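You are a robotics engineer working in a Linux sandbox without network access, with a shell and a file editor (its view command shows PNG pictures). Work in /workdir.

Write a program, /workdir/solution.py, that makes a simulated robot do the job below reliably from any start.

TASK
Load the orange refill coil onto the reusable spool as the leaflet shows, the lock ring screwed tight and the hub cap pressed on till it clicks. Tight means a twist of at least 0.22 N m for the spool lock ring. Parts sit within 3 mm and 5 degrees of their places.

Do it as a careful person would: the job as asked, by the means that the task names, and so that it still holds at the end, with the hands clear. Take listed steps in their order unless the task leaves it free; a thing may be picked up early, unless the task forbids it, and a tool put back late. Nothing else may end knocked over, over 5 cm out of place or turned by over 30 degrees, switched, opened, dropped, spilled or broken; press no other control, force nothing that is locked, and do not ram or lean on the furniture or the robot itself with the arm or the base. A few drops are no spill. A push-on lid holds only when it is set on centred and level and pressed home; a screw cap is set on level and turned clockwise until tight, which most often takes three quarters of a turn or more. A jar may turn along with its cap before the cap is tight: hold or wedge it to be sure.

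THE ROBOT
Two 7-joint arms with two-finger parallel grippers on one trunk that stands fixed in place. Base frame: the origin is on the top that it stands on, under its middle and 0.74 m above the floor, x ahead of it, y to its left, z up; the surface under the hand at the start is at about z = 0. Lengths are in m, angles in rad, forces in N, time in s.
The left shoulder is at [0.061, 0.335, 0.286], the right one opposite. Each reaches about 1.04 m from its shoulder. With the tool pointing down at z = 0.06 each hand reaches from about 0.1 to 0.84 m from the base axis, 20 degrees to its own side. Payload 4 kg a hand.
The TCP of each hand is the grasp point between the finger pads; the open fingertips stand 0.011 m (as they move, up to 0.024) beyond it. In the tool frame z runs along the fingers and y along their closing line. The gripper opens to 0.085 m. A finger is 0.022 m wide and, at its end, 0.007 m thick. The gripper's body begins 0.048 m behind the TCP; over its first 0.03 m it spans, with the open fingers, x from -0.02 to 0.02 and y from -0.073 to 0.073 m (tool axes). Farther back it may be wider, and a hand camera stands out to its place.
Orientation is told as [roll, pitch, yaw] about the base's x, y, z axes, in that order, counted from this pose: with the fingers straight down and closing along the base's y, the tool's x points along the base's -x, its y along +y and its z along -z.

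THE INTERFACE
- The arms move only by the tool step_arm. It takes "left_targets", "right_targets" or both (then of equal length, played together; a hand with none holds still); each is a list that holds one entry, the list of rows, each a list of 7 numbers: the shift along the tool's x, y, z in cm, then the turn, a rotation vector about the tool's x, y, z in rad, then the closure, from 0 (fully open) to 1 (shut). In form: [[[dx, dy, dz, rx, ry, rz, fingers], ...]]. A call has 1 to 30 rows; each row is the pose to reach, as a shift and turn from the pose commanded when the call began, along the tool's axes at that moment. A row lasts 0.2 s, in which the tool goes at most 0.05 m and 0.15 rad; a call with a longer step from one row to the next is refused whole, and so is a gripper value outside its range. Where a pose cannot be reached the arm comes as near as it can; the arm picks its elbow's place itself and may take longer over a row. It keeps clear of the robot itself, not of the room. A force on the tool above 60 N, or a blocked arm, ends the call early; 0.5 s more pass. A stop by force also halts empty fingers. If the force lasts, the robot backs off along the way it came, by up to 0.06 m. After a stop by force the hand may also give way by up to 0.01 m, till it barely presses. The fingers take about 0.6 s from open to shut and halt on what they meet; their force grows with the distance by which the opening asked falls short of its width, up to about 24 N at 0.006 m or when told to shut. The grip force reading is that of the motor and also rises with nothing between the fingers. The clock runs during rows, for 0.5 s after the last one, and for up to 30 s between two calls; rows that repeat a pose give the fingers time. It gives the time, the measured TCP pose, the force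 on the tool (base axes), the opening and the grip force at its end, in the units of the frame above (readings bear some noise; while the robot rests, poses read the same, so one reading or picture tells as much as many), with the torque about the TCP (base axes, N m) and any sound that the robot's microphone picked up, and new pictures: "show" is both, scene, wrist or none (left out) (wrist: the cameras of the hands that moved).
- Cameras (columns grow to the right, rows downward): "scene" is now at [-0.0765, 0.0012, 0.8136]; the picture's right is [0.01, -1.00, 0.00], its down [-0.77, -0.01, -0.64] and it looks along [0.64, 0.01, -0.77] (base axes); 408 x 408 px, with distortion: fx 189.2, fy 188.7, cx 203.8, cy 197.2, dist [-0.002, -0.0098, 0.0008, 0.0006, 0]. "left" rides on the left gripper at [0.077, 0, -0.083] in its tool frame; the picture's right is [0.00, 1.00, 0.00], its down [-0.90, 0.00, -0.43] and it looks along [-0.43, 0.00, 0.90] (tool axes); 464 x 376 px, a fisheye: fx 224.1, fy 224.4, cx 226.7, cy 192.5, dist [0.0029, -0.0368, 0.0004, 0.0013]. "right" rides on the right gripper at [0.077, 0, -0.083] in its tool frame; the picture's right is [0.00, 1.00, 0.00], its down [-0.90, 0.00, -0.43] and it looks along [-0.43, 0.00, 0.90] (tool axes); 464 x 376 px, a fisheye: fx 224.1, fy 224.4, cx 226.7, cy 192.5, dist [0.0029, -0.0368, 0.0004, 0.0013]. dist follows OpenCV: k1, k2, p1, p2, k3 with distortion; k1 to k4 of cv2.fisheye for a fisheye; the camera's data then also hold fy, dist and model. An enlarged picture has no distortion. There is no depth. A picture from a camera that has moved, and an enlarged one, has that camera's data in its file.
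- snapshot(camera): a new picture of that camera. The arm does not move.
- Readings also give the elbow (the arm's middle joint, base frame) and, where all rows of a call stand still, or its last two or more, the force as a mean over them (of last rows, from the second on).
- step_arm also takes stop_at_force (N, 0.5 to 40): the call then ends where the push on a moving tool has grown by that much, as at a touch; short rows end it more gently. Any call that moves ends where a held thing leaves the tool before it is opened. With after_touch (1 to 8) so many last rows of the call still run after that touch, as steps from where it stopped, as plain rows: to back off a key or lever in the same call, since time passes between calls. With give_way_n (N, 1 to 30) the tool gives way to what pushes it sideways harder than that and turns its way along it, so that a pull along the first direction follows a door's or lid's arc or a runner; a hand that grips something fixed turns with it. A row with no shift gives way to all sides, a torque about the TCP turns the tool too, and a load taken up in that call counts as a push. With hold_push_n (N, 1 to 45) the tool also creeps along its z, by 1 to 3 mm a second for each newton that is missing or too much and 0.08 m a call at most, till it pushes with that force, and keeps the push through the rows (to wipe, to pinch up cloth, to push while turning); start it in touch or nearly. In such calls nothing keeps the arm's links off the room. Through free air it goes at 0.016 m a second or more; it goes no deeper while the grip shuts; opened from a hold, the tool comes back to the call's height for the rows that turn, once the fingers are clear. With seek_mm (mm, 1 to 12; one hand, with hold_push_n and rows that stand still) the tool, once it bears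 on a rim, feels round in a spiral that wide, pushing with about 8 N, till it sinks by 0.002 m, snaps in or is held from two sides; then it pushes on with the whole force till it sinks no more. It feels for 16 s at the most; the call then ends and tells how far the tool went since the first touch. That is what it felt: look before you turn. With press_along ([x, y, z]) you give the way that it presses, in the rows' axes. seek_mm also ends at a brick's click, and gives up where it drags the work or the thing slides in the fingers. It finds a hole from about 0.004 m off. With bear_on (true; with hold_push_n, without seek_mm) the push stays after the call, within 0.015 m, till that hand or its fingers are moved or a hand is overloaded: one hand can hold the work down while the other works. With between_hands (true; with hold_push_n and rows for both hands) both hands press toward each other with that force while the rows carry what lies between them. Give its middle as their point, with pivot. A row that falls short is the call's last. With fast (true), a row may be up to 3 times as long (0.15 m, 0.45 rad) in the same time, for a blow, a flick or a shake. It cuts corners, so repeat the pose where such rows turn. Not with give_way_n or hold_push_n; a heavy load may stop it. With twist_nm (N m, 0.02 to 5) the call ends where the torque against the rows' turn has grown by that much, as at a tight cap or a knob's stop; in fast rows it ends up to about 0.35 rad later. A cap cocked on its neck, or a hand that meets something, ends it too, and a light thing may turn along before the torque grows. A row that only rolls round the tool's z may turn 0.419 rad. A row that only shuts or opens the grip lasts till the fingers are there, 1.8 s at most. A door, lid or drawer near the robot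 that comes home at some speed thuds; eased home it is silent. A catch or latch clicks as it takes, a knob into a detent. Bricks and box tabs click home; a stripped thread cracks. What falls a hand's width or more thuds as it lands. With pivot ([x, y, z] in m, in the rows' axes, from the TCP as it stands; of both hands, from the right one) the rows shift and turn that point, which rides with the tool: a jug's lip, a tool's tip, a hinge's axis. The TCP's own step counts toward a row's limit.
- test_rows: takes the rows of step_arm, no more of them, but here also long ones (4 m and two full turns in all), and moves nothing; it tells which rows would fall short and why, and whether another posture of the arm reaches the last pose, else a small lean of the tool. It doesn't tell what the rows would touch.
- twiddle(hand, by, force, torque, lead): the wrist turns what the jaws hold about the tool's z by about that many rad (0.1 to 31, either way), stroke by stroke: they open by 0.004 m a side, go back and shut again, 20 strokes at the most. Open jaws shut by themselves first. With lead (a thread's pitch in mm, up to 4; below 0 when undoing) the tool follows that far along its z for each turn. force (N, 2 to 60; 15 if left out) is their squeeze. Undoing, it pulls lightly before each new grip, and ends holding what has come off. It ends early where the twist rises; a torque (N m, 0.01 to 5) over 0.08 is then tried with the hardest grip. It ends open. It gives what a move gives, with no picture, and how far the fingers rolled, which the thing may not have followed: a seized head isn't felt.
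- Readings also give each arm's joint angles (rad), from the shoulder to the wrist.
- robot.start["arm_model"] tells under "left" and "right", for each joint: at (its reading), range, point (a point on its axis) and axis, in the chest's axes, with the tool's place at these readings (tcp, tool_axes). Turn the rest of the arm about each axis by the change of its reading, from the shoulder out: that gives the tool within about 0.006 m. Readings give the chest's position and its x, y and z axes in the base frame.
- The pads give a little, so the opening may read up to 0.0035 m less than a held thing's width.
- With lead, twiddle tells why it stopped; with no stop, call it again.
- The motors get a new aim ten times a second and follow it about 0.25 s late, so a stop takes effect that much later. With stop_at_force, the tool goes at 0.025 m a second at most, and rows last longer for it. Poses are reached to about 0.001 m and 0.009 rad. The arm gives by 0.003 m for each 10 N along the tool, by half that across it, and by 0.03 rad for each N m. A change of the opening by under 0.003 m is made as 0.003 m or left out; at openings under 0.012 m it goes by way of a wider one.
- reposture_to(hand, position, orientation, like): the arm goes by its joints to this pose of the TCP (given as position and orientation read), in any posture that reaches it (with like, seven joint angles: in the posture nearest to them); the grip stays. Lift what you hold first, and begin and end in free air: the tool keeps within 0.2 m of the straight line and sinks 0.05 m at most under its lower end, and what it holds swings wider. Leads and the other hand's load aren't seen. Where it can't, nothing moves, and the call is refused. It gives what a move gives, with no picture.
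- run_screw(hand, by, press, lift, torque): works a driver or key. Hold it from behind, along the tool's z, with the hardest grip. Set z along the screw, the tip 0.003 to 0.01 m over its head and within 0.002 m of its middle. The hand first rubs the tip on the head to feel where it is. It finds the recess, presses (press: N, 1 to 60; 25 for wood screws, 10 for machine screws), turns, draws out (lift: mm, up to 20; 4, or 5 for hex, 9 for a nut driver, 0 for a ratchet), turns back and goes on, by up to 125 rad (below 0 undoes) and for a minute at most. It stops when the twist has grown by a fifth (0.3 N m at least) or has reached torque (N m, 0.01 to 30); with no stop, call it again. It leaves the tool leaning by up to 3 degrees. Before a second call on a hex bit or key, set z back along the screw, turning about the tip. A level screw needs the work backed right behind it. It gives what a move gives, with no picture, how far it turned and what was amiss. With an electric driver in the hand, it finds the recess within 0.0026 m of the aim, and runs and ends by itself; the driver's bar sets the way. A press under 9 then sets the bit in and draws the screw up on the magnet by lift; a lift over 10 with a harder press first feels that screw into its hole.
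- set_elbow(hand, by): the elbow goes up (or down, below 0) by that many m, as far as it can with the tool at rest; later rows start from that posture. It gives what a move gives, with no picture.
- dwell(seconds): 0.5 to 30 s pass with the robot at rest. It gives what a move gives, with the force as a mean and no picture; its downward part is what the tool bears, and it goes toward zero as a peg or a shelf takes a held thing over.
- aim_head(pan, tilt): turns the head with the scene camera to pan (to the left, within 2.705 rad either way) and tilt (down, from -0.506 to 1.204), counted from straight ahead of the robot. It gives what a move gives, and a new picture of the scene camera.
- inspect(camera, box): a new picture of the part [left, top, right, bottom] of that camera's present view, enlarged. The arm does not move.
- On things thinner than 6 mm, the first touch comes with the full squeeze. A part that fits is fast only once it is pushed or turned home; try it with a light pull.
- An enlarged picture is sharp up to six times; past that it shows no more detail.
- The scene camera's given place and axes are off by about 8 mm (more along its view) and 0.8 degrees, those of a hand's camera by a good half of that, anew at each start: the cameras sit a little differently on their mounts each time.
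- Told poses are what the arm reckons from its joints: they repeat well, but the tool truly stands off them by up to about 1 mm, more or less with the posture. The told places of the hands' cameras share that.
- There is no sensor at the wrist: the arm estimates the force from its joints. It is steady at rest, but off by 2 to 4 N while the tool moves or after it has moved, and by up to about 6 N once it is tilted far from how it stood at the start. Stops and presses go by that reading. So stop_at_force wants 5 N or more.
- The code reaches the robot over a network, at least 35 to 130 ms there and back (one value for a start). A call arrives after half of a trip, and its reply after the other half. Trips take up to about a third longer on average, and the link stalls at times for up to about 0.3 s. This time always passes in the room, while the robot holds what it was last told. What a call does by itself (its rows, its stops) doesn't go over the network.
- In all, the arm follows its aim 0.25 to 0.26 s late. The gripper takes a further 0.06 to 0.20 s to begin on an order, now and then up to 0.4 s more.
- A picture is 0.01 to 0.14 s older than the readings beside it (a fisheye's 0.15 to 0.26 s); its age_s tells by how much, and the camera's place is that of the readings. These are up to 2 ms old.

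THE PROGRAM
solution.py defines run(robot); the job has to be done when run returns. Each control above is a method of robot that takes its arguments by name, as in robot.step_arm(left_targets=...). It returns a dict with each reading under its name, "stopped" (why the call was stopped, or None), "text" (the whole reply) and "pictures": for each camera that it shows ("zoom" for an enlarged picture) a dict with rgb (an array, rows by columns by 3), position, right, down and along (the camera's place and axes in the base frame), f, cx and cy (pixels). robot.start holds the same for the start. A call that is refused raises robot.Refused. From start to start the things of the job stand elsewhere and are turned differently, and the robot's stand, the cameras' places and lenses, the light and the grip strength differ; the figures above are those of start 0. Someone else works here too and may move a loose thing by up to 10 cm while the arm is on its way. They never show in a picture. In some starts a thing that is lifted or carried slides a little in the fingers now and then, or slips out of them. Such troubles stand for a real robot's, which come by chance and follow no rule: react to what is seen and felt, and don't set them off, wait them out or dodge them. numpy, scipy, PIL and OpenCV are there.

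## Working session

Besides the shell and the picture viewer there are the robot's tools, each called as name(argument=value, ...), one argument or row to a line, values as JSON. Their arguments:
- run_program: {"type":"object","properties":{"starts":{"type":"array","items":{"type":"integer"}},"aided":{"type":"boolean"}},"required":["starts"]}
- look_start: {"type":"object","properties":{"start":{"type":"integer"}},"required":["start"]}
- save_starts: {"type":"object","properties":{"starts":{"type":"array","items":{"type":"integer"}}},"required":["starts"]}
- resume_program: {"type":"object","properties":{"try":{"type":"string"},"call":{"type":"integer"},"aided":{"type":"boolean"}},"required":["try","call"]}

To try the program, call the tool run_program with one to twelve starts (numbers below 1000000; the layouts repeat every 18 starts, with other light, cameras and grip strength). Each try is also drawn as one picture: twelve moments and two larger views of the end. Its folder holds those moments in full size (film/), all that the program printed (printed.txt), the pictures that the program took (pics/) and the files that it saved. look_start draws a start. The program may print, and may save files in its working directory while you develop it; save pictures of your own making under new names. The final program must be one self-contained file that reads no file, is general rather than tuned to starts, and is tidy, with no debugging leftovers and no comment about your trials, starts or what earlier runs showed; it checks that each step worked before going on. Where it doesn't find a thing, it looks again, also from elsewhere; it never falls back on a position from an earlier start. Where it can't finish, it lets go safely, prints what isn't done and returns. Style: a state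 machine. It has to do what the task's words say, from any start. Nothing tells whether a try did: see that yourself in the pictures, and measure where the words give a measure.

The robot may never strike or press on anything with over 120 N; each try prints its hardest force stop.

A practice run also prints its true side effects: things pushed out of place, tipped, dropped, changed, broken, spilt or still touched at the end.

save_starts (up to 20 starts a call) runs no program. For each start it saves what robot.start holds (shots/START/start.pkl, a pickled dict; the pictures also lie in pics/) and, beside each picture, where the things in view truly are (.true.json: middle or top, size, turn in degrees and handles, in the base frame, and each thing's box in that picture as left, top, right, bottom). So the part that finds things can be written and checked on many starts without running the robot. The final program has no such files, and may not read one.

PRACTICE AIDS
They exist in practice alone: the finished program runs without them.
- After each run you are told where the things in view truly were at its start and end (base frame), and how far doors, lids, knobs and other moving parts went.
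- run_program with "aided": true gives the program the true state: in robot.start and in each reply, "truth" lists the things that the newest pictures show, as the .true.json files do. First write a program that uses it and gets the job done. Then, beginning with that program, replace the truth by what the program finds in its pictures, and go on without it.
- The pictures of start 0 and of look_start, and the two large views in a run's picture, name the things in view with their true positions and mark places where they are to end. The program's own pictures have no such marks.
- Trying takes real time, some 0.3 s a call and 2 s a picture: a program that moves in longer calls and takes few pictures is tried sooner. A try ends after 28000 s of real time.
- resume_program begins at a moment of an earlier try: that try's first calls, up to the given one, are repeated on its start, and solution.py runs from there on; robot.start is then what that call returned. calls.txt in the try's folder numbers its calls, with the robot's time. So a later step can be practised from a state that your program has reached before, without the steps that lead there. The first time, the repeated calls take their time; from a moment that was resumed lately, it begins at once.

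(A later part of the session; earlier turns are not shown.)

```bash
cd /workdir/dev && wc -l *.py *.sh && cat p1_vision.py
```

```text
    73 base.py
    18 devtools.py
   114 hooks.py
    50 m1.py
    50 m2.py
    31 m3.py
    34 m4.py
    33 meas.py
    16 mont.py
    13 off.py
   506 old_p1.py
   152 old_p2.py
   251 old_p3.py
   625 p1_vision.py
   204 p2_arm.py
   568 p3_task.py
    20 resume.py
    29 t1.py
    10 t2.py
    14 t3.py
    13 t4.py
     8 t5.py
    38 t6.py
    10 x1.py
    24 x2.py
    42 x3.py
    30 x_drop.py
     9 xlib.py
     5 build.sh
     3 lg.sh
     3 st.sh
  2996 total
"""Refill a filament spool: coil, top flange, lock ring, desiccant capsule, hub cap.

The parts are found by colour and shape, and measured by fitting their edges to
enlarged pictures. A state machine (class Refill) takes them in the leaflet's order.
Lengths are in m, angles in rad, and poses are 4 x 4 matrices in the base frame.
"""
import math
from contextlib import suppress
from dataclasses import dataclass, field, replace

import cv2
import numpy as np
from scipy.ndimage import map_coordinates
from scipy.spatial.transform import Rotation

# ---------------------------------------------------------------- geometry

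X, Y, Z = np.eye(3)


def turn(vector):
    return Rotation.from_rotvec(vector).as_matrix()


def turn_vector(axes):
    return Rotation.from_matrix(axes).as_rotvec()


def frame(position=(0, 0, 0), axes=np.eye(3)):
    pose = np.eye(4)
    pose[:3, :3], pose[:3, 3] = axes, position
    return pose


def spin(angle):
    return frame(axes=turn(angle * Z))


def inverse(pose):
    return frame(-pose[:3, :3].T @ pose[:3, 3], pose[:3, :3].T)


def apply(pose, points):
    return np.asarray(points) @ pose[:3, :3].T + pose[:3, 3]


def unit(vectors):
    return vectors / (np.linalg.norm(vectors, axis=-1, keepdims=True) + 1e-12)


def swing(a, b):
    """The shortest turn that takes direction a to direction b, as a rotation vector."""
    axis = np.cross(a, b)
    return unit(axis) * math.atan2(np.linalg.norm(axis), np.dot(a, b))


def angle_between(a, b):
    return math.atan2(np.linalg.norm(np.cross(a, b)), np.dot(a, b))


def tilt(pose):
    return angle_between(pose[:3, 2], Z)


def apart(a, b):
    """The distance between two points, seen from above."""
    return np.linalg.norm(np.asarray(a)[..., :2] - np.asarray(b)[..., :2], axis=-1)


def around(point, reach):
    return (point[0] - reach, point[1] - reach), (point[0] + reach, point[1] + reach)


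def leanings(step, most):
    """Turns that lean the z axis every way by up to most, about step apart."""
    return [turn(lean * circle(1, 0, bearing)) for lean in np.arange(0, most + step / 2, step)
            for bearing in np.linspace(0, 2 * math.pi, 1 + round(2 * math.pi * math.sin(lean) / step), endpoint=False)]


def wrap(angle, period=2 * math.pi):
    return (angle + period / 2) % period - period / 2


def circle(radius, height, angles):
    angles = np.asarray(angles, float)
    return np.stack([radius * np.cos(angles), radius * np.sin(angles), np.full(angles.shape, height)], -1)


# ---------------------------------------------------------------- the parts
# A part's frame has its origin in the middle of its underside and z along its axis.
# Edges are arrays of rows: point, direction of the edge, direction out of the part.

ROUND = np.radians(np.arange(0, 360, 3.0))
SPOKES = np.radians(np.arange(30, 360, 60))


def arc(radius, height, outward, gaps=(), gap=0.0):
    angles = ROUND[[all(abs(wrap(a - g)) > gap for g in gaps) for a in ROUND]]
    return np.stack([circle(radius, height, angles), circle(1, 0, angles + math.pi / 2),
                     outward * circle(1, 0, angles)], 1)


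def line(start, end, outward, count=8):
    points = np.linspace(start, end, count)
    return np.stack(np.broadcast_arrays(points, unit(points[-1] - points[0]), np.asarray(outward)), 1)


def repeat(edges, angles):
    return np.concatenate([edges @ turn(a * Z).T for a in angles])


def sector_sides(inner, outer, height, half_angle):
    """The two sides of a sector that is cut out of a face, round the x axis."""
    return np.concatenate([line(circle(inner, height, s * half_angle), circle(outer, height, s * half_angle), -s * Y)
                           for s in (-1, 1)])


def wheel_edges(face=0.004):
    spoke = np.concatenate([line((0.038, s * 0.005, face), (0.056, s * 0.005, face), s * Y) for s in (-1, 1)])
    return np.concatenate([arc(0.066, face, 1), arc(0.0578, face, -1, SPOKES, 0.13),
                           arc(0.036, face, 1, SPOKES, 0.2)[::2], repeat(spoke, SPOKES)])


def key_edges():
    sides = [line((0.021, s * 0.003, 0.0565), (0.026, s * 0.003, 0.0565), s * Y) for s in (-1, 1)]
    flanks = [line((0.027, s * 0.003, 0.047), (0.027, s * 0.003, 0.055), s * Y) for s in (-1, 1)]
    return repeat(np.concatenate(sides + flanks), (0, math.pi))


NO_EDGES = np.zeros((0, 3, 3))
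HUB_MOUTH = arc(0.0158, 0.078, -1)
SLOTS = repeat(sector_sides(0.021, 0.0275, 0.014, 0.183), (0, math.pi))
TIES = repeat(sector_sides(0.035, 0.054, 0.0424, 0.072), np.radians([0, 120, 240]))


@dataclass(eq=False)
class Part:
    name: str
    colour: str
    radius: float
    height: float
    seat: float = 0.0           # height of its underside over the spool body's, once it is fitted
    order: int = 0              # seats per turn; 0 for a round part
    profile: tuple = ()         # (radius, height) corners of a convex outline
    bore: tuple = ()            # (radius, bottom, top) of a hole that is seen through
    edges: np.ndarray = field(default_factory=NO_EDGES.copy)
    marks: np.ndarray = field(default_factory=NO_EDGES.copy)   # edges that tell how it is turned
    solids: tuple = ()          # (radius, bottom, top) of the cylinders that it fills
    grip_width: float = 0.0     # between the pads
    grip_depth: float = 0.0     # of the fingertips, below its top
    grip_offset: float = 0.0    # of the grip from its axis
    ends_alike: bool = False    # either end may go up

    def middle(self, pose):
        return apply(pose, Z * self.height / 2)

    def centred(self, middle, axes=np.eye(3)):
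        return frame(middle, axes) @ frame(-Z * self.height / 2)

    def turned_over(self, pose):
        return pose @ frame(Z * self.height, turn(math.pi * X))


BODY = Part('spool body', 'white', 0.066, 0.078, order=2, marks=key_edges(),
            edges=np.concatenate([wheel_edges(), HUB_MOUTH]),
            solids=((0.066, 0, 0.004), (0.0304, 0, 0.045), (0.0203, 0, 0.074), (0.0179, 0, 0.078)))
COIL = Part('refill coil', 'orange', 0.056, 0.042, seat=0.004, order=3, marks=TIES,
            profile=((0.056, 0), (0.056, 0.042)), edges=arc(0.033, 0.042, -1), solids=((0.056, 0, 0.042),),
            grip_width=0.027, grip_depth=0.011, grip_offset=0.0425, ends_alike=True)
FLANGE = Part('top flange', 'white', 0.066, 0.014, seat=0.0465, order=2, marks=SLOTS,
              edges=np.concatenate([wheel_edges(), arc(0.0205, 0.014, -1, (0, math.pi), 0.22)]),
              solids=((0.066, 0, 0.004), (0.028, 0, 0.014)), grip_width=0.056, grip_depth=0.0085)
RING = Part('lock ring', 'teal', 0.028, 0.012, seat=0.061, bore=(0.0205, 0.0014, 0.012),
            profile=((0.028, 0), (0.028, 0.0109), (0.0269, 0.012)), solids=((0.028, 0, 0.012),),
            grip_width=0.056, grip_depth=0.010)
CAPSULE = Part('desiccant capsule', 'yellow', 0.015, 0.052, seat=0.034,
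               profile=((0.0136, 0), (0.0149, 0.0013), (0.0149, 0.0507), (0.0136, 0.052)), solids=((0.015, 0, 0.052),),
               grip_width=0.030, grip_depth=0.012, ends_alike=True)
CAP = Part('hub cap', 'teal', 0.0213, 0.018, seat=0.074,
           profile=((0.0213, 0), (0.0213, 0.016), (0.0193, 0.018)), solids=((0.0213, 0, 0.018),),
           grip_width=0.0426, grip_depth=0.013)
STEPS = (COIL, FLANGE, RING, CAPSULE, CAP)

# What is to be seen of the spool under the coil, and under the flange.
UNDER_COIL = replace(BODY, edges=np.concatenate([arc(0.066, 0.004, 1), HUB_MOUTH]), marks=NO_EDGES)
UNDER_FLANGE = replace(UNDER_COIL, edges=np.concatenate([wheel_edges(FLANGE.seat + 0.004), HUB_MOUTH]))

BOARD_TOP = 0.009
BOARD_HALF = (0.14, 0.39)
RAILS = np.array([(x, y + side, 0.008) for y in (0.19, 0.25) for side in (-0.004, 0, 0.004)
                  for x in np.linspace(-0.07, 0.07, 36)])


def outline(profile, eye):
    """The outline of a convex turned shape, as it is seen from eye."""
    corners = np.concatenate([circle(r, z, ROUND) for r, z in profile])
    middle = corners.mean(0)
    rays = (corners - eye) @ turn(swing(Z, middle - eye))
    flat = (1000 * rays[:, :2] / rays[:, 2:]).astype(np.float32)
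    order = cv2.convexHull(flat, returnPoints=False)[:, 0]
    order = np.r_[order, order[0]]
    hull = corners[order]
    way = np.r_[0, np.cumsum(np.linalg.norm(np.diff(flat[order], axis=0), axis=1))]
    at = np.linspace(0, way[-1], 160, endpoint=False)
    points = np.stack([np.interp(at, way, hull[:, i]) for i in range(3)], 1)
    along = unit(np.diff(hull, axis=0))[np.searchsorted(way, at, side='right') - 1]
    outward = unit(np.cross(points - eye, along))
    outward *= np.sign(np.sum(outward * (points - middle), 1, keepdims=True))
    return np.stack([points, along, outward], 1)


def hole_outline(part, eye):
    """The edge of what is seen through a part's bore."""
    edges, (radius, *ends) = [], part.bore
    for height, other in (ends, ends[::-1]):
        rim = arc(radius, height, -1)
        passing = rim[:, 0] + (eye - rim[:, 0]) * (other - height) / (eye[2] - height + 1e-9)
        edges.append(rim[np.hypot(*passing[:, :2].T) < radius - 0.0003])
    return np.concatenate(edges)


def behind(points, eye, solids):
    """Which points are hidden from eye by upright cylinders round the z axis."""
    hidden = np.zeros(len(points), bool)
    rays = eye - points
    for radius, bottom, top in solids:
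        ends = (np.array([[bottom], [top - 1e-4]]) - points[:, 2]) / (rays[:, 2] + 1e-9)
        first, last = np.maximum(ends.min(0), 0), np.minimum(ends.max(0), 1)
        nearest = -np.sum(points[:, :2] * rays[:, :2], 1) / (np.sum(rays[:, :2] ** 2, 1) + 1e-12)
        passing = points[:, :2] + np.clip(nearest, first, last)[:, None] * rays[:, :2]
        hidden |= (last > first) & (np.hypot(*passing.T) < radius + 0.0006)
    return hidden


def edges_seen(part, eye, with_marks=True):
    edges = np.concatenate([part.edges, part.marks if with_marks and part is not BODY else NO_EDGES])
    edges = [edges[~behind(edges[:, 0], eye, part.solids)]]
    if part.profile:
        edges.append(outline(part.profile, eye))
    if part.bore:
        edges.append(hole_outline(part, eye))
    return np.concatenate(edges)


def surface(solids):
    """Points on the rims and sides of cylinders."""
    return np.concatenate([circle(r, z, ROUND[::2 if r > 0.04 else 4]) for r, bottom, top in solids
                           for z in np.linspace(bottom, top, 2 + int((top - bottom) / 0.015))])


@dataclass
class Stack:
    """Cylinders round one axis that may hide what the camera looks for."""
    pose: np.ndarray
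    solids: list

    def hides(self, points, eye):
        to_stack = inverse(self.pose)
        return behind(apply(to_stack, points).reshape(-1, 3), apply(to_stack, eye), self.solids).reshape(points.shape[:-1])

    def overlaps(self, part, pose):
        """Whether much of a part's outside would lie within the cylinders, which cannot be."""
        x, y, z = apply(inverse(self.pose) @ pose, surface(part.solids)).T
        within = [(np.hypot(x, y) < radius - 0.002) & (bottom < z) & (z < top - 0.002) for radius, bottom, top in self.solids]
        return np.mean(np.any(within, axis=0)) > 0.25


NOTHING = Stack(np.eye(4), [])


# ---------------------------------------------------------------- pictures

def ramp(value, zero, one):
    return np.clip((value - zero) / (one - zero), 0, 1)


def likeness(rgb, colour):
    """From 0 to 1, how well each pixel matches a colour."""
    red, green, blue = np.moveaxis(rgb, -1, 0)
    level = rgb.max(-1) + 12
    if colour == 'white':
        return np.sqrt((0.2 * red + 0.3 * green + 0.5 * blue) / 255) * 1.6
    if colour == 'teal':
        return ramp((green - red) / level, 0.16, 0.36) * ramp((blue - red) / level, 0.05, 0.2)
    if colour == 'yellow':
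        return ramp((green - blue) / level, 0.27, 0.47) * ramp(green / (red + 1), 0.56, 0.66) * ramp(red - green, -10, 0)
    if colour == 'orange':
        return ramp((red - green) / level, 0.24, 0.42)
    return ramp((red - blue) / level, 0.05, 0.2)     # wood


def finger_reach(width):
    """How far the fingertips stand beyond the TCP; the fingers swing on links as they shut."""
    return math.sqrt(0.0575 ** 2 - (width / 2 - 0.0055) ** 2) - 0.033


class View:
    """A picture and the camera that took it. A hand's camera is placed by the tool's pose and the hand's mount."""

    def __init__(self, picture, hand=None):
        self.lens = picture
        self.rgb = cv2.GaussianBlur(picture['rgb'].astype(np.float32), (0, 0), 0.8)
        self.hand = hand
        self.colours = {}
        if hand:
            self.base, self.width = hand.pose, hand.width
        else:
            axes = np.stack([picture['right'], picture['down'], picture['along']], 1)
            self.base = frame(picture['position'], Rotation.from_matrix(axes).as_matrix())

    @property
    def camera(self):
        return self.base @ self.hand.mount if self.hand else self.base

    @property
    def eye(self):
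        return self.camera[:3, 3]

    def colour(self, name):
        if name not in self.colours:
            self.colours[name] = likeness(self.rgb, name)
        return self.colours[name]

    def project(self, points, camera=None):
        return lens_image(self.lens, apply(inverse(self.camera if camera is None else camera), points))

    def shows(self, points, margin=3):
        """Which points lie in the picture and are not hidden by the camera's own hand."""
        pixels = self.project(points)
        height, width = self.rgb.shape[:2]
        seen = np.all((pixels > margin) & (pixels < (width - 1 - margin, height - 1 - margin)), -1)
        seen &= unit(points - self.eye) @ self.camera[:3, 2] > 0.45
        if self.hand:
            eye = self.hand.mount[:3, 3]
            local, tips = apply(inverse(self.base), points), finger_reach(self.width)
            rays = local - eye
            seen &= ~((np.abs(np.abs(local[..., 1]) - self.width / 2) < 0.003)       # in the shade of a pad
                      & (np.abs(local[..., 0]) < 0.015) & (local[..., 2] < tips + 0.003))
            for x in (0.02, 0.012, 0.004, -0.004, -0.012):
                share = (x - eye[0]) / (rays[..., 0] + 1e-9)
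                aside, z = np.abs(eye[1] + share * rays[..., 1]), eye[2] + share * rays[..., 2]
                inner = np.interp(z, (-0.047, -0.046, tips - 0.036), (0, 0.008, self.width / 2 - 0.0005))
                finger = (z < (tips + 0.002 if x < 0.02 else tips - 0.036)) & (aside >= inner) \
                    & (aside < self.width / 2 + 0.011 + 0.5 * (tips - z))
                seen &= ~((share > 0) & (share < 1) & finger)
        return seen


def lens_image(lens, points):
    """Pixels of points that are given in the camera's axes."""
    flat, depth = points[..., :2], points[..., 2:]
    if lens.get('model') == 'fisheye':
        k = lens['dist']
        off = np.arctan2(np.linalg.norm(flat, axis=-1, keepdims=True), depth)
        flat = unit(flat) * off * (1 + k[0] * off ** 2 + k[1] * off ** 4 + k[2] * off ** 6 + k[3] * off ** 8)
    else:
        flat = flat / np.maximum(depth, 1e-3)
        if lens.get('model') == 'radial':
            k = lens['dist']
            square = np.minimum(np.sum(flat ** 2, -1, keepdims=True), 3)
            flat = flat * (1 + k[0] * square + k[1] * square ** 2)
    return flat * (lens['f'], lens.get('fy', lens['f'])) + (lens['cx'], lens['cy'])


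def sample(image, pixels):
    if image.ndim == 3:
        return np.stack([sample(image[..., i], pixels) for i in range(3)], -1)
    return map_coordinates(image, [pixels[..., 1], pixels[..., 0]], order=1, mode='nearest')


# ---------------------------------------------------------------- finding parts roughly

CELL = 0.002
WORK_AREA = ((0.31, -0.66), (0.82, 0.66))


def plan(view, colour, plane, area):
    """A colour of the picture mapped onto an area of a pose's x-y plane; gives the map and its cells' places."""
    (x0, y0), (x1, y1) = area
    cells = np.meshgrid(np.arange(x0, x1, CELL), np.arange(y0, y1, CELL), [0.0], indexing='ij')
    places = apply(plane, np.stack(cells, -1)[:, :, 0])
    seen = view.shows(places)
    values = sample(view.colour(colour), view.project(places))
    filler = np.median(values[seen]) if colour == 'white' and seen.any() else 0
    return np.where(seen, values, filler).astype(np.float32), places


def find_blobs(view, part, area, ignored=NOTHING):
    """Scores and upright poses for the patches that have a part's colour and about its size."""
    values, places = plan(view, part.colour, frame(Z * (BOARD_TOP + part.height / 2)), area)
    mask = ((values > 0.5) & ~ignored.hides(places, view.eye)).astype(np.uint8)
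    mask = cv2.morphologyEx(mask, cv2.MORPH_CLOSE, np.ones((6, 6) if part is COIL else (2, 2)))
    found = []
    for contour in cv2.findContours(mask, cv2.RETR_EXTERNAL, cv2.CHAIN_APPROX_NONE)[0]:
        patch = cv2.fillConvexPoly(np.zeros_like(mask), cv2.convexHull(contour), 1) > 0
        middle = places[patch].mean(0)
        ray = view.eye - middle
        expected = math.pi * part.radius ** 2 + 2 * part.radius * part.height * np.hypot(*ray[:2]) / ray[2]
        size = patch.sum() * CELL ** 2 / expected
        if 0.2 < size < 4:
            hollow = mask[apart(places, middle) < 0.008].mean() < 0.5
            found.append((1 - abs(math.log(size)) - (hollow != (part in (COIL, RING))), part.centred(middle)))
    return found


WHEEL_REACH = 0.074
WHEEL_TURNS = np.radians(np.arange(-30, 30, 5))


def wheel_patterns():
    """The ring-shaped window in which a wheel is compared with the picture, and its looks there at each turn."""
    half = round(WHEEL_REACH / CELL)
    x, y = np.mgrid[-half:half + 1, -half:half + 1] * CELL
    radius, bearing = np.hypot(x, y), np.arctan2(y, x)
    window = (radius > 0.04) & (radius < WHEEL_REACH)
    patterns = []
    for angle in WHEEL_TURNS:
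        spoke = np.abs(radius * np.sin(wrap(bearing - angle - SPOKES[0], math.pi / 3))) < 0.005
        pattern = cv2.GaussianBlur(((radius < 0.066) & ((radius > 0.058) | spoke)).astype(np.float32), (0, 0), 1.0)
        pattern = np.where(window, pattern - pattern[window].mean(), 0).astype(np.float32)
        patterns.append(pattern / np.linalg.norm(pattern))
    return window.astype(np.float32), patterns


WHEEL_WINDOW, WHEEL_PATTERNS = wheel_patterns()


def find_wheels(view, area, plane=frame(Z * (BOARD_TOP + 0.006))):
    """Scores and poses of the white six-spoked wheels whose faces lie in a plane."""
    values, places = plan(view, 'white', plane, (np.subtract(area[0], WHEEL_REACH), np.add(area[1], WHEEL_REACH)))
    scores = np.array([cv2.matchTemplate(values, pattern, cv2.TM_CCORR) for pattern in WHEEL_PATTERNS])
    count, half = WHEEL_WINDOW.sum(), len(WHEEL_WINDOW) // 2
    spread = cv2.matchTemplate(values ** 2, WHEEL_WINDOW, cv2.TM_CCORR) \
        - cv2.matchTemplate(values, WHEEL_WINDOW, cv2.TM_CCORR) ** 2 / count
    best = scores.max(0) / np.sqrt(np.maximum(spread, 0) + 0.004 * count)
    found = []
    while best.max() > 0.35 and len(found) < 4:
        row, column = np.unravel_index(best.argmax(), best.shape)
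        face = frame(places[row + half, column + half], plane[:3, :3]) @ spin(WHEEL_TURNS[scores[:, row, column].argmax()])
        found.append((best.max(), face @ frame(-0.004 * Z)))
        cv2.circle(best, (int(column), int(row)), round(0.06 / CELL), 0, -1)
    return found


def find_leaning_wheels(view, point):
    """Scores and poses of wheels near a point, at any lean and height."""
    found = []
    for axes in leanings(0.26, 1.05):
        reach = 0.045 + 0.05 * math.sin(tilt(axes))
        for offset in np.arange(-reach, reach + 0.001, 0.015):
            found += find_wheels(view, around((0, 0), 0.09), frame((*point[:2], 0.058), axes) @ frame(offset * Z))[:1]
    return [(score, pose) for score, pose in found if -0.012 < apply(pose, surface(FLANGE.solids))[:, 2].min() < 0.1]


def ranked(found):
    return [pose for _, pose in sorted(found, key=lambda item: -item[0])]


def crossing(eyes, points):
    """The point nearest to the rays from eyes through points."""
    across = [np.eye(3) - np.outer(ray, ray) for ray in unit(np.subtract(points, eyes))]
    return np.linalg.solve(sum(across), sum(matrix @ eye for matrix, eye in zip(across, eyes)))


# ---------------------------------------------------------------- measuring parts

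FREE = np.array([0.02, 0.02, 0.01, 0.3, 0.3, 0.1])       # how far a fit may stray: shift, then turn
UNTILTED = np.array([0.02, 0.02, 0.01, 1e-6, 1e-6, 0.05])
STANDING = np.array([0.02, 0.02, 1e-6, 1e-6, 1e-6, 0.05])
COARSE = (0.009, 0.007, 0.005, 0.003, 0.002, 0.001, 0.0007)
FINE = (0.004, 0.002, 0.001, 0.0007)


@dataclass
class Matches:
    view: View
    points: np.ndarray      # on the part, in its frame
    pixels: np.ndarray      # where the picture has the edge
    normals: np.ndarray     # across the edge, in m per pixel
    sought: int             # how many points should have been seen

    def misses(self, pose, camera=None):
        return np.sum((self.view.project(apply(pose, self.points), camera) - self.pixels) * self.normals, 1)


def edge_pixels(edges, pose, view):
    """Pixels of edge points, the picture's directions out of the part there, and the scale in pixels per m."""
    at, along, out = (view.project(apply(pose, edges[:, 0] + step)) for step in (0, 1e-4 * edges[:, 1], 1e-4 * edges[:, 2]))
    normals = unit((along - at)[:, ::-1] * (1, -1))
    normals *= np.where(np.sum(normals * (out - at), 1, keepdims=True) < 0, -1, 1)
    return at, normals, view.lens['f'] / (apply(inverse(view.camera), pose[:3, 3])[2] if 'model' not in view.lens
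                                          else np.linalg.norm(pose[:3, 3] - view.eye))


def match(part, pose, view, reach, hider, with_marks):
    """Looks across each edge of the part for the place where the picture has it."""
    edges = edges_seen(part, apply(inverse(pose), view.eye), with_marks)
    points = apply(pose, edges[:, 0])
    edges = edges[view.shows(points) & ~hider.hides(points, view.eye)]
    at, normals, scale = edge_pixels(edges, pose, view)
    span = math.ceil(min(max(reach * abs(scale), 2.5), 80))
    steps = np.arange(-span - 1.5, span + 1.6, 0.5)
    across = at[:, None] + steps[:, None] * normals[:, None]
    values = sample(view.colour(part.colour), across)
    drops = values[:, :-6] - values[:, 6:]
    if part.colour != 'white' and reach < 0.0025:
        # Walls seen at a grazing angle mirror their surroundings, so near the fit any edge counts.
        colours = sample(view.rgb, across)
        change = np.linalg.norm(colours[:, :-6] - colours[:, 6:], axis=-1) / (colours[:, 3:-3].mean(-1) + 30)
        drops = drops + 2.5 * np.minimum(change, 0.2)
    drops *= 1 - 0.3 * np.abs(steps[3:-3]) / span
    at = at + steps[3:-3][drops.argmax(1)][:, None] * normals
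    steps = np.arange(-2.5, 2.6, 0.5)
    colours = sample(view.rgb, at[:, None] + steps[:, None] * normals[:, None])
    change = np.linalg.norm(colours[:, 2:] - colours[:, :-2], axis=-1)
    change = np.maximum(change - 0.6 * change.max(1, keepdims=True), 0) + 1e-6
    at = at + (change @ steps[1:-1] / change.sum(1))[:, None] * normals
    good = drops.max(1) > (0.08 if part.colour == 'white' else 0.22)
    return Matches(view, edges[good, 0], at[good], normals[good] / scale, len(edges))


def refine(misses, values, freedom, tolerance):
    """Robust Gauss-Newton steps on misses(values); freedom is how far each value may stray from zero."""
    for _ in range(4):
        now = misses(values)
        slopes = np.stack([(misses(values + step) - now) / 1e-5 for step in 1e-5 * np.eye(len(values))], 1)
        weights = 1 / (1 + (now / tolerance) ** 2) / (4 * tolerance) ** 2
        values = values - np.linalg.solve(slopes.T * weights @ slopes + np.diag(freedom ** -2.0),
                                          slopes.T @ (weights * now) + values / freedom ** 2)
    return values


def nudged(pose, values, pivot=(0, 0, 0)):
    return pose @ frame(values[:3] + pivot, turn(values[3:6])) @ frame(-np.asarray(pivot))


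@dataclass
class Fit:
    pose: np.ndarray
    quality: float          # share of the part's edges that the pictures have where they should be
    matches: list

    @property
    def good(self):
        return self.quality > 0.55


def better(fits):
    return max(fits, key=lambda found: found.quality)


def fit(part, guess, views, reaches=COARSE, freedom=FREE, hider=NOTHING, with_marks=True):
    """The pose near guess at which the part's edges agree best with the pictures."""
    values, pivot = np.zeros(6), Z * (part.height / 2 if part.profile else 0.004)
    for reach in reaches:
        found = [match(part, nudged(guess, values, pivot), view, reach, hider, with_marks) for view in views]
        values = refine(lambda v: np.concatenate([m.misses(nudged(guess, v, pivot)) for m in found]),
                        values, freedom, reach / 4)
    pose = nudged(guess, values, pivot)
    hits = sum(np.sum(np.abs(m.misses(pose)) < np.maximum(0.00035, 0.8 * np.hypot(*m.normals.T))) for m in found)
    return Fit(pose, hits / max(sum(m.sought for m in found), 40), found)


def contrast(part, edges, pose, views):
    """How much the colour changes across those of a part's edges that the pictures show."""
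    changes = [np.zeros(1)]
    for view in views:
        hidden = behind(edges[:, 0], apply(inverse(pose), view.eye), part.solids)
        at, normals, scale = edge_pixels(edges[view.shows(apply(pose, edges[:, 0])) & ~hidden], pose, view)
        across = max(2.0, 0.0008 * scale) * normals
        changes.append(np.linalg.norm(sample(view.rgb, at - across) - sample(view.rgb, at + across), axis=1))
    return np.mean(np.sqrt(np.concatenate(changes)))


def coloured(part, pose, views):
    """Whether the pictures have the part's colour where its top would be."""
    top = apply(pose, circle(0.8 * part.radius, part.height, ROUND))
    return part.colour == 'white' or all(np.median(sample(view.colour(part.colour), view.project(top))) > 0.4 for view in views)


def best_turn(part, pose, views, angles):
    """Turns a pose about its axis to where the part's keys, slots or ties show most clearly."""
    return max((pose @ spin(angle) for angle in angles), key=lambda turned: contrast(part, part.marks, turned, views))


def best_fit(part, guesses, views, hider=NOTHING):
    """The best fit of a part whose pose is near one of the guesses, whichever way it is turned about its axis."""
    best = Fit(guesses[0], 0, [])
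    for guess in guesses:
        found = fit(part, guess, views, hider=hider, with_marks=False)
        if found.quality > best.quality and not hider.overlaps(part, found.pose):
            best = found
        if best.quality > 0.85:
            break
    if not best.good:
        return best
    pose = best.pose
    if part.ends_alike and pose[2, 2] < 0:
        pose = part.turned_over(pose)
    if part.order:
        pose = best_turn(part, pose, views, np.radians(np.arange(0, 120, 1.0) if part is COIL else (0, 60, 120)))
    return fit(part, pose, views, FINE, hider=hider)


def steady_fit(part, guess, views, hider=NOTHING):
    """A fit that keeps the lean of the guess, unless the pictures speak clearly against it."""
    kept = better(fit(part, guess, views, reaches, UNTILTED, hider) for reaches in (FINE[1:], FINE))
    free = better(fit(part, guess, views, reaches, FREE, hider) for reaches in (FINE, COARSE))
    return free if free.quality > kept.quality + 0.15 else kept


def calibrate(hand, fits, body):
    """Finds the camera's mount and the spool body's pose from fits to pictures taken all round it."""
    mount = hand.mount
    found = [m for item in fits for m in item.matches]
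    freedom = np.r_[STANDING, 0.01, 0.01, 0.01, 0.02, 0.02, 0.02]
    values = np.zeros(12)

    def misses(v):
        return np.concatenate([m.misses(nudged(body, v), m.view.base @ nudged(mount, v[6:])) for m in found])

    for tolerance in (0.01, 0.002, 0.0005, 0.0002):
        values = refine(misses, values, freedom, tolerance)
    hand.mount = nudged(mount, values[6:])
    return nudged(body, values), np.median(np.abs(misses(values)))
```

```bash
cd /workdir/dev && cat p2_arm.py
```

```text
# ---------------------------------------------------------------- the arms

FULL_OPENING = 0.085
POINTING_DOWN = np.diag([-1.0, 1.0, -1.0])
WRIST_MIDDLE = 2.5      # yaw of the left hand with its last joint mid-range; the right one is its mirror image
WRIST_SPAN = 2.2        # how far either way from there the hand is asked to turn
TRAVEL_HEIGHT = 0.17
ROWS_PER_CALL = 21


class Setback(Exception):
    """A step did not go as it should."""


class Link:
    """Calls the robot and keeps its latest readings, the text of its latest reply and what it has heard."""

    def __init__(self, robot):
        self.robot = robot
        self.readings = robot.start
        self.text = ''
        self.heard = ''

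    def call(self, control, **arguments):
        try:
            reply = getattr(self.robot, control)(**arguments)
        except self.robot.Refused as refusal:
            raise Setback(f'{control} was refused: {refusal}') from refusal
        if 'left_position' in reply:
            self.readings = reply
        self.text = reply['text'].lower()
        self.heard += ''.join(line for line in self.text.splitlines() if line.startswith('heard'))
        return reply

    def enlarge(self, camera, lens, pixels):
        """An enlarged picture of the square round some pixels."""
        height, width = lens['rgb'].shape[:2]
        half = np.clip(np.ptp(pixels, axis=0).max() / 2, 20, height / 2 - 1)
        middle = np.clip((pixels.min(0) + pixels.max(0)) / 2, half, (width - half, height - half))
        box = [int(v) for v in np.r_[middle - half, middle + half]]
        return self.call('inspect', camera=camera, box=box)['pictures']['zoom']


class Hand:
    """One arm with its gripper and camera."""

    def __init__(self, link, name):
        self.link, self.name = link, name
        self.side = 1 if name == 'left' else -1
        self.lens = link.readings['pictures'][name]
        self.mount = inverse(self.pose) @ View(self.lens).camera
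        self.aim = self.pose                # the pose last commanded
        self.opening = FULL_OPENING         # the opening last commanded
        self.held_width = None              # of what the fingers hold

    def read(self, what):
        return self.link.readings[f'{self.name}_{what}']

    @property
    def pose(self):
        axes = Rotation.from_euler('xyz', self.read('orientation')).as_matrix() @ POINTING_DOWN
        return frame(self.read('position'), axes)

    @property
    def width(self):
        return self.read('grip_width')

    @property
    def lag(self):
        """How far the hand stands above its aim, as it does when it bears on something."""
        return self.pose[2, 3] - self.aim[2, 3]

    def upright(self, position, twist=0.0):
        """A pose with the fingers straight down; twist is counted from the middle of the wrist's range."""
        return frame(position, turn((self.side * WRIST_MIDDLE + twist) * Z) @ POINTING_DOWN)

    def twist_and_lean(self, pose):
        lean = swing(-Z, pose[:3, 2])
        level = turn(-lean) @ pose[:3, :3] @ POINTING_DOWN
        return wrap(math.atan2(level[1, 0], level[0, 0]) - self.side * WRIST_MIDDLE), lean

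    def twist(self, pose=None):
        return self.twist_and_lean(self.aim if pose is None else pose)[0]

    def path(self, goals, step):
        """Poses on the straight ways through goals. The wrist turns through the middle of its range, not past its ends."""
        poses = []
        for start, goal in zip([self.aim, *goals], goals):
            (twist0, lean0), (twist1, lean1) = self.twist_and_lean(start), self.twist_and_lean(goal)
            shift = goal[:3, 3] - start[:3, 3]
            turning = abs(twist1 - twist0) + np.linalg.norm(lean1 - lean0)
            count = math.ceil(max(np.linalg.norm(shift) / step, turning / 0.14) - 1e-6)
            poses += [frame(start[:3, 3] + s * shift, turn(lean0 + s * (lean1 - lean0))
                            @ self.upright((0, 0, 0), twist0 + s * (twist1 - twist0))[:3, :3])
                      for s in np.linspace(0, 1, count + 1)[1:]]
        return poses + [goals[-1]]

    def targets(self, poses):
        closure = float(np.clip(1 - self.opening / FULL_OPENING, 0, 1))
        steps = [inverse(self.aim) @ pose for pose in poses]
        return {f'{self.name}_targets': [[[*map(float, 100 * step[:3, 3]), *map(float, turn_vector(step[:3, :3])), closure]
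                                          for step in steps]]}

    def play(self, poses, **options):
        """Sends the hand through poses. Tells whether it got to the last one without a stop."""
        for first in range(0, len(poses), ROWS_PER_CALL):
            stretch = poses[first:first + ROWS_PER_CALL]
            reply = self.link.call('step_arm', **self.targets(stretch), **options)
            stopped = reply['stopped'] or f'{self.name} hand out of reach' in self.link.text
            self.aim = self.pose if stopped else stretch[-1]
            if self.held_width and self.width < self.held_width - 0.005:
                self.held_width = None
                raise Setback('it slipped out of the fingers')
            if stopped:
                return False
        return True

    def glide(self, *goals, step=0.035, **options):
        return self.play(self.path(goals, step), **options)

    def go(self, *goals, step=0.035, within=0.004):
        """Moves through free air to the last goal, and corrects what it misses it by."""
        if not self.glide(*goals, step=step):
            raise Setback(f'the {self.name} hand did not get where it was sent')
        for _ in range(2):
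            miss = inverse(goals[-1]) @ self.pose
            if np.linalg.norm(miss[:3, 3]) + 0.04 * np.linalg.norm(turn_vector(miss[:3, :3])) < within:
                break
            self.aim = self.pose
            self.glide(goals[-1])

    def way_to(self, goal, height=TRAVEL_HEIGHT):
        """Up, across and down to goal."""
        return [raised(pose, max(0, height - pose[2, 3])) for pose in (self.aim, goal)] + [goal]

    def travel(self, goal, **options):
        self.go(*self.way_to(goal), **options)

    def reaches(self, goals):
        poses = self.path(goals, 0.05)
        self.link.call('test_rows', **self.targets(poses[::-1][::len(poses) // 20 + 1][::-1]))
        return 'every row is in reach' in self.link.text

    def set_opening(self, opening):
        self.opening = min(opening, FULL_OPENING)
        self.play([self.aim] * 2)

    def grasp(self, width):
        self.set_opening(0.0)
        if abs(self.width - width) > 0.004:
            raise Setback('the fingers did not close on it as they should')
        self.held_width = self.width

    def let_go(self, room=0.012):
        """Stops bearing down, and opens by room."""
        self.glide(raised(self.aim, max(0, self.lag)), step=0.01)
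        self.held_width = None
        self.set_opening(self.width + room)

    def withdraw(self):
        """Draws the fingers back along their length, and rises."""
        back = self.aim @ frame(-0.03 * Z)
        if not self.glide(back, raised(back, max(0, TRAVEL_HEIGHT - back[2, 3])), step=0.02):
            if self.pose[2, 3] < TRAVEL_HEIGHT - 0.03:
                raise Setback(f'the {self.name} hand cannot draw back')
            self.unwind()

    def unwind(self):
        """Takes the arm aside by its joints, to a posture with the elbow up and the wrist mid-range."""
        self.glide(raised(self.aim, max(0, 0.37 - self.aim[2, 3])))
        self.link.call('reposture_to', hand=self.name, position=[0.44, self.side * 0.44, 0.37],
                       orientation=[0.0, 0.0, self.side * WRIST_MIDDLE], like=[-self.side * 0.3, 0.25, 0, 1.5, 0, 1.4, 0])
        self.aim = self.pose

    def park(self):
        place = np.array([0.42, self.side * 0.44, 0.30])
        self.opening = FULL_OPENING
        if np.linalg.norm(self.aim[:3, 3] - place) > 0.01:
            self.go(*self.way_to(self.upright(place, np.clip(self.twist(), -1.2, 1.2)), 0.2), step=0.045)

    def wide_view(self):
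        return View(self.link.call('snapshot', camera=self.name)['pictures'][self.name], self)

    def close_view(self, points):
        """An enlarged picture that takes in the given points."""
        pixels = lens_image(self.lens, apply(inverse(self.pose @ self.mount), points))
        return View(self.link.enlarge(self.name, self.lens, pixels), self)


def raised(pose, height):
    return frame(height * Z) @ pose


def hand_points(opening):
    """Points on the outside of the fingers, the gripper's body, the camera and the wrist, in the tool's frame."""
    tip = finger_reach(opening)
    finger = [(0, 0), (0.008, 0), (0.010, 0.010), (0.020, 0.022), (0.027, 0.036), (0.033, 0.048)]
    points = [(x, side * (opening / 2 + out), tip - back)
              for x in (-0.011, 0, 0.011) for side in (-1, 1) for out, back in finger]
    points += [(x, y, -0.048) for x in (-0.02, 0.02) for y in np.linspace(-0.073, 0.073, 9)]
    points += [(x, y, -0.068) for x in (0.055, 0.08, 0.105) for y in (-0.025, 0, 0.025)]
    return np.concatenate([points] + [circle(0.048, z, ROUND[::15]) for z in np.arange(-0.11, -0.34, -0.04)])
```

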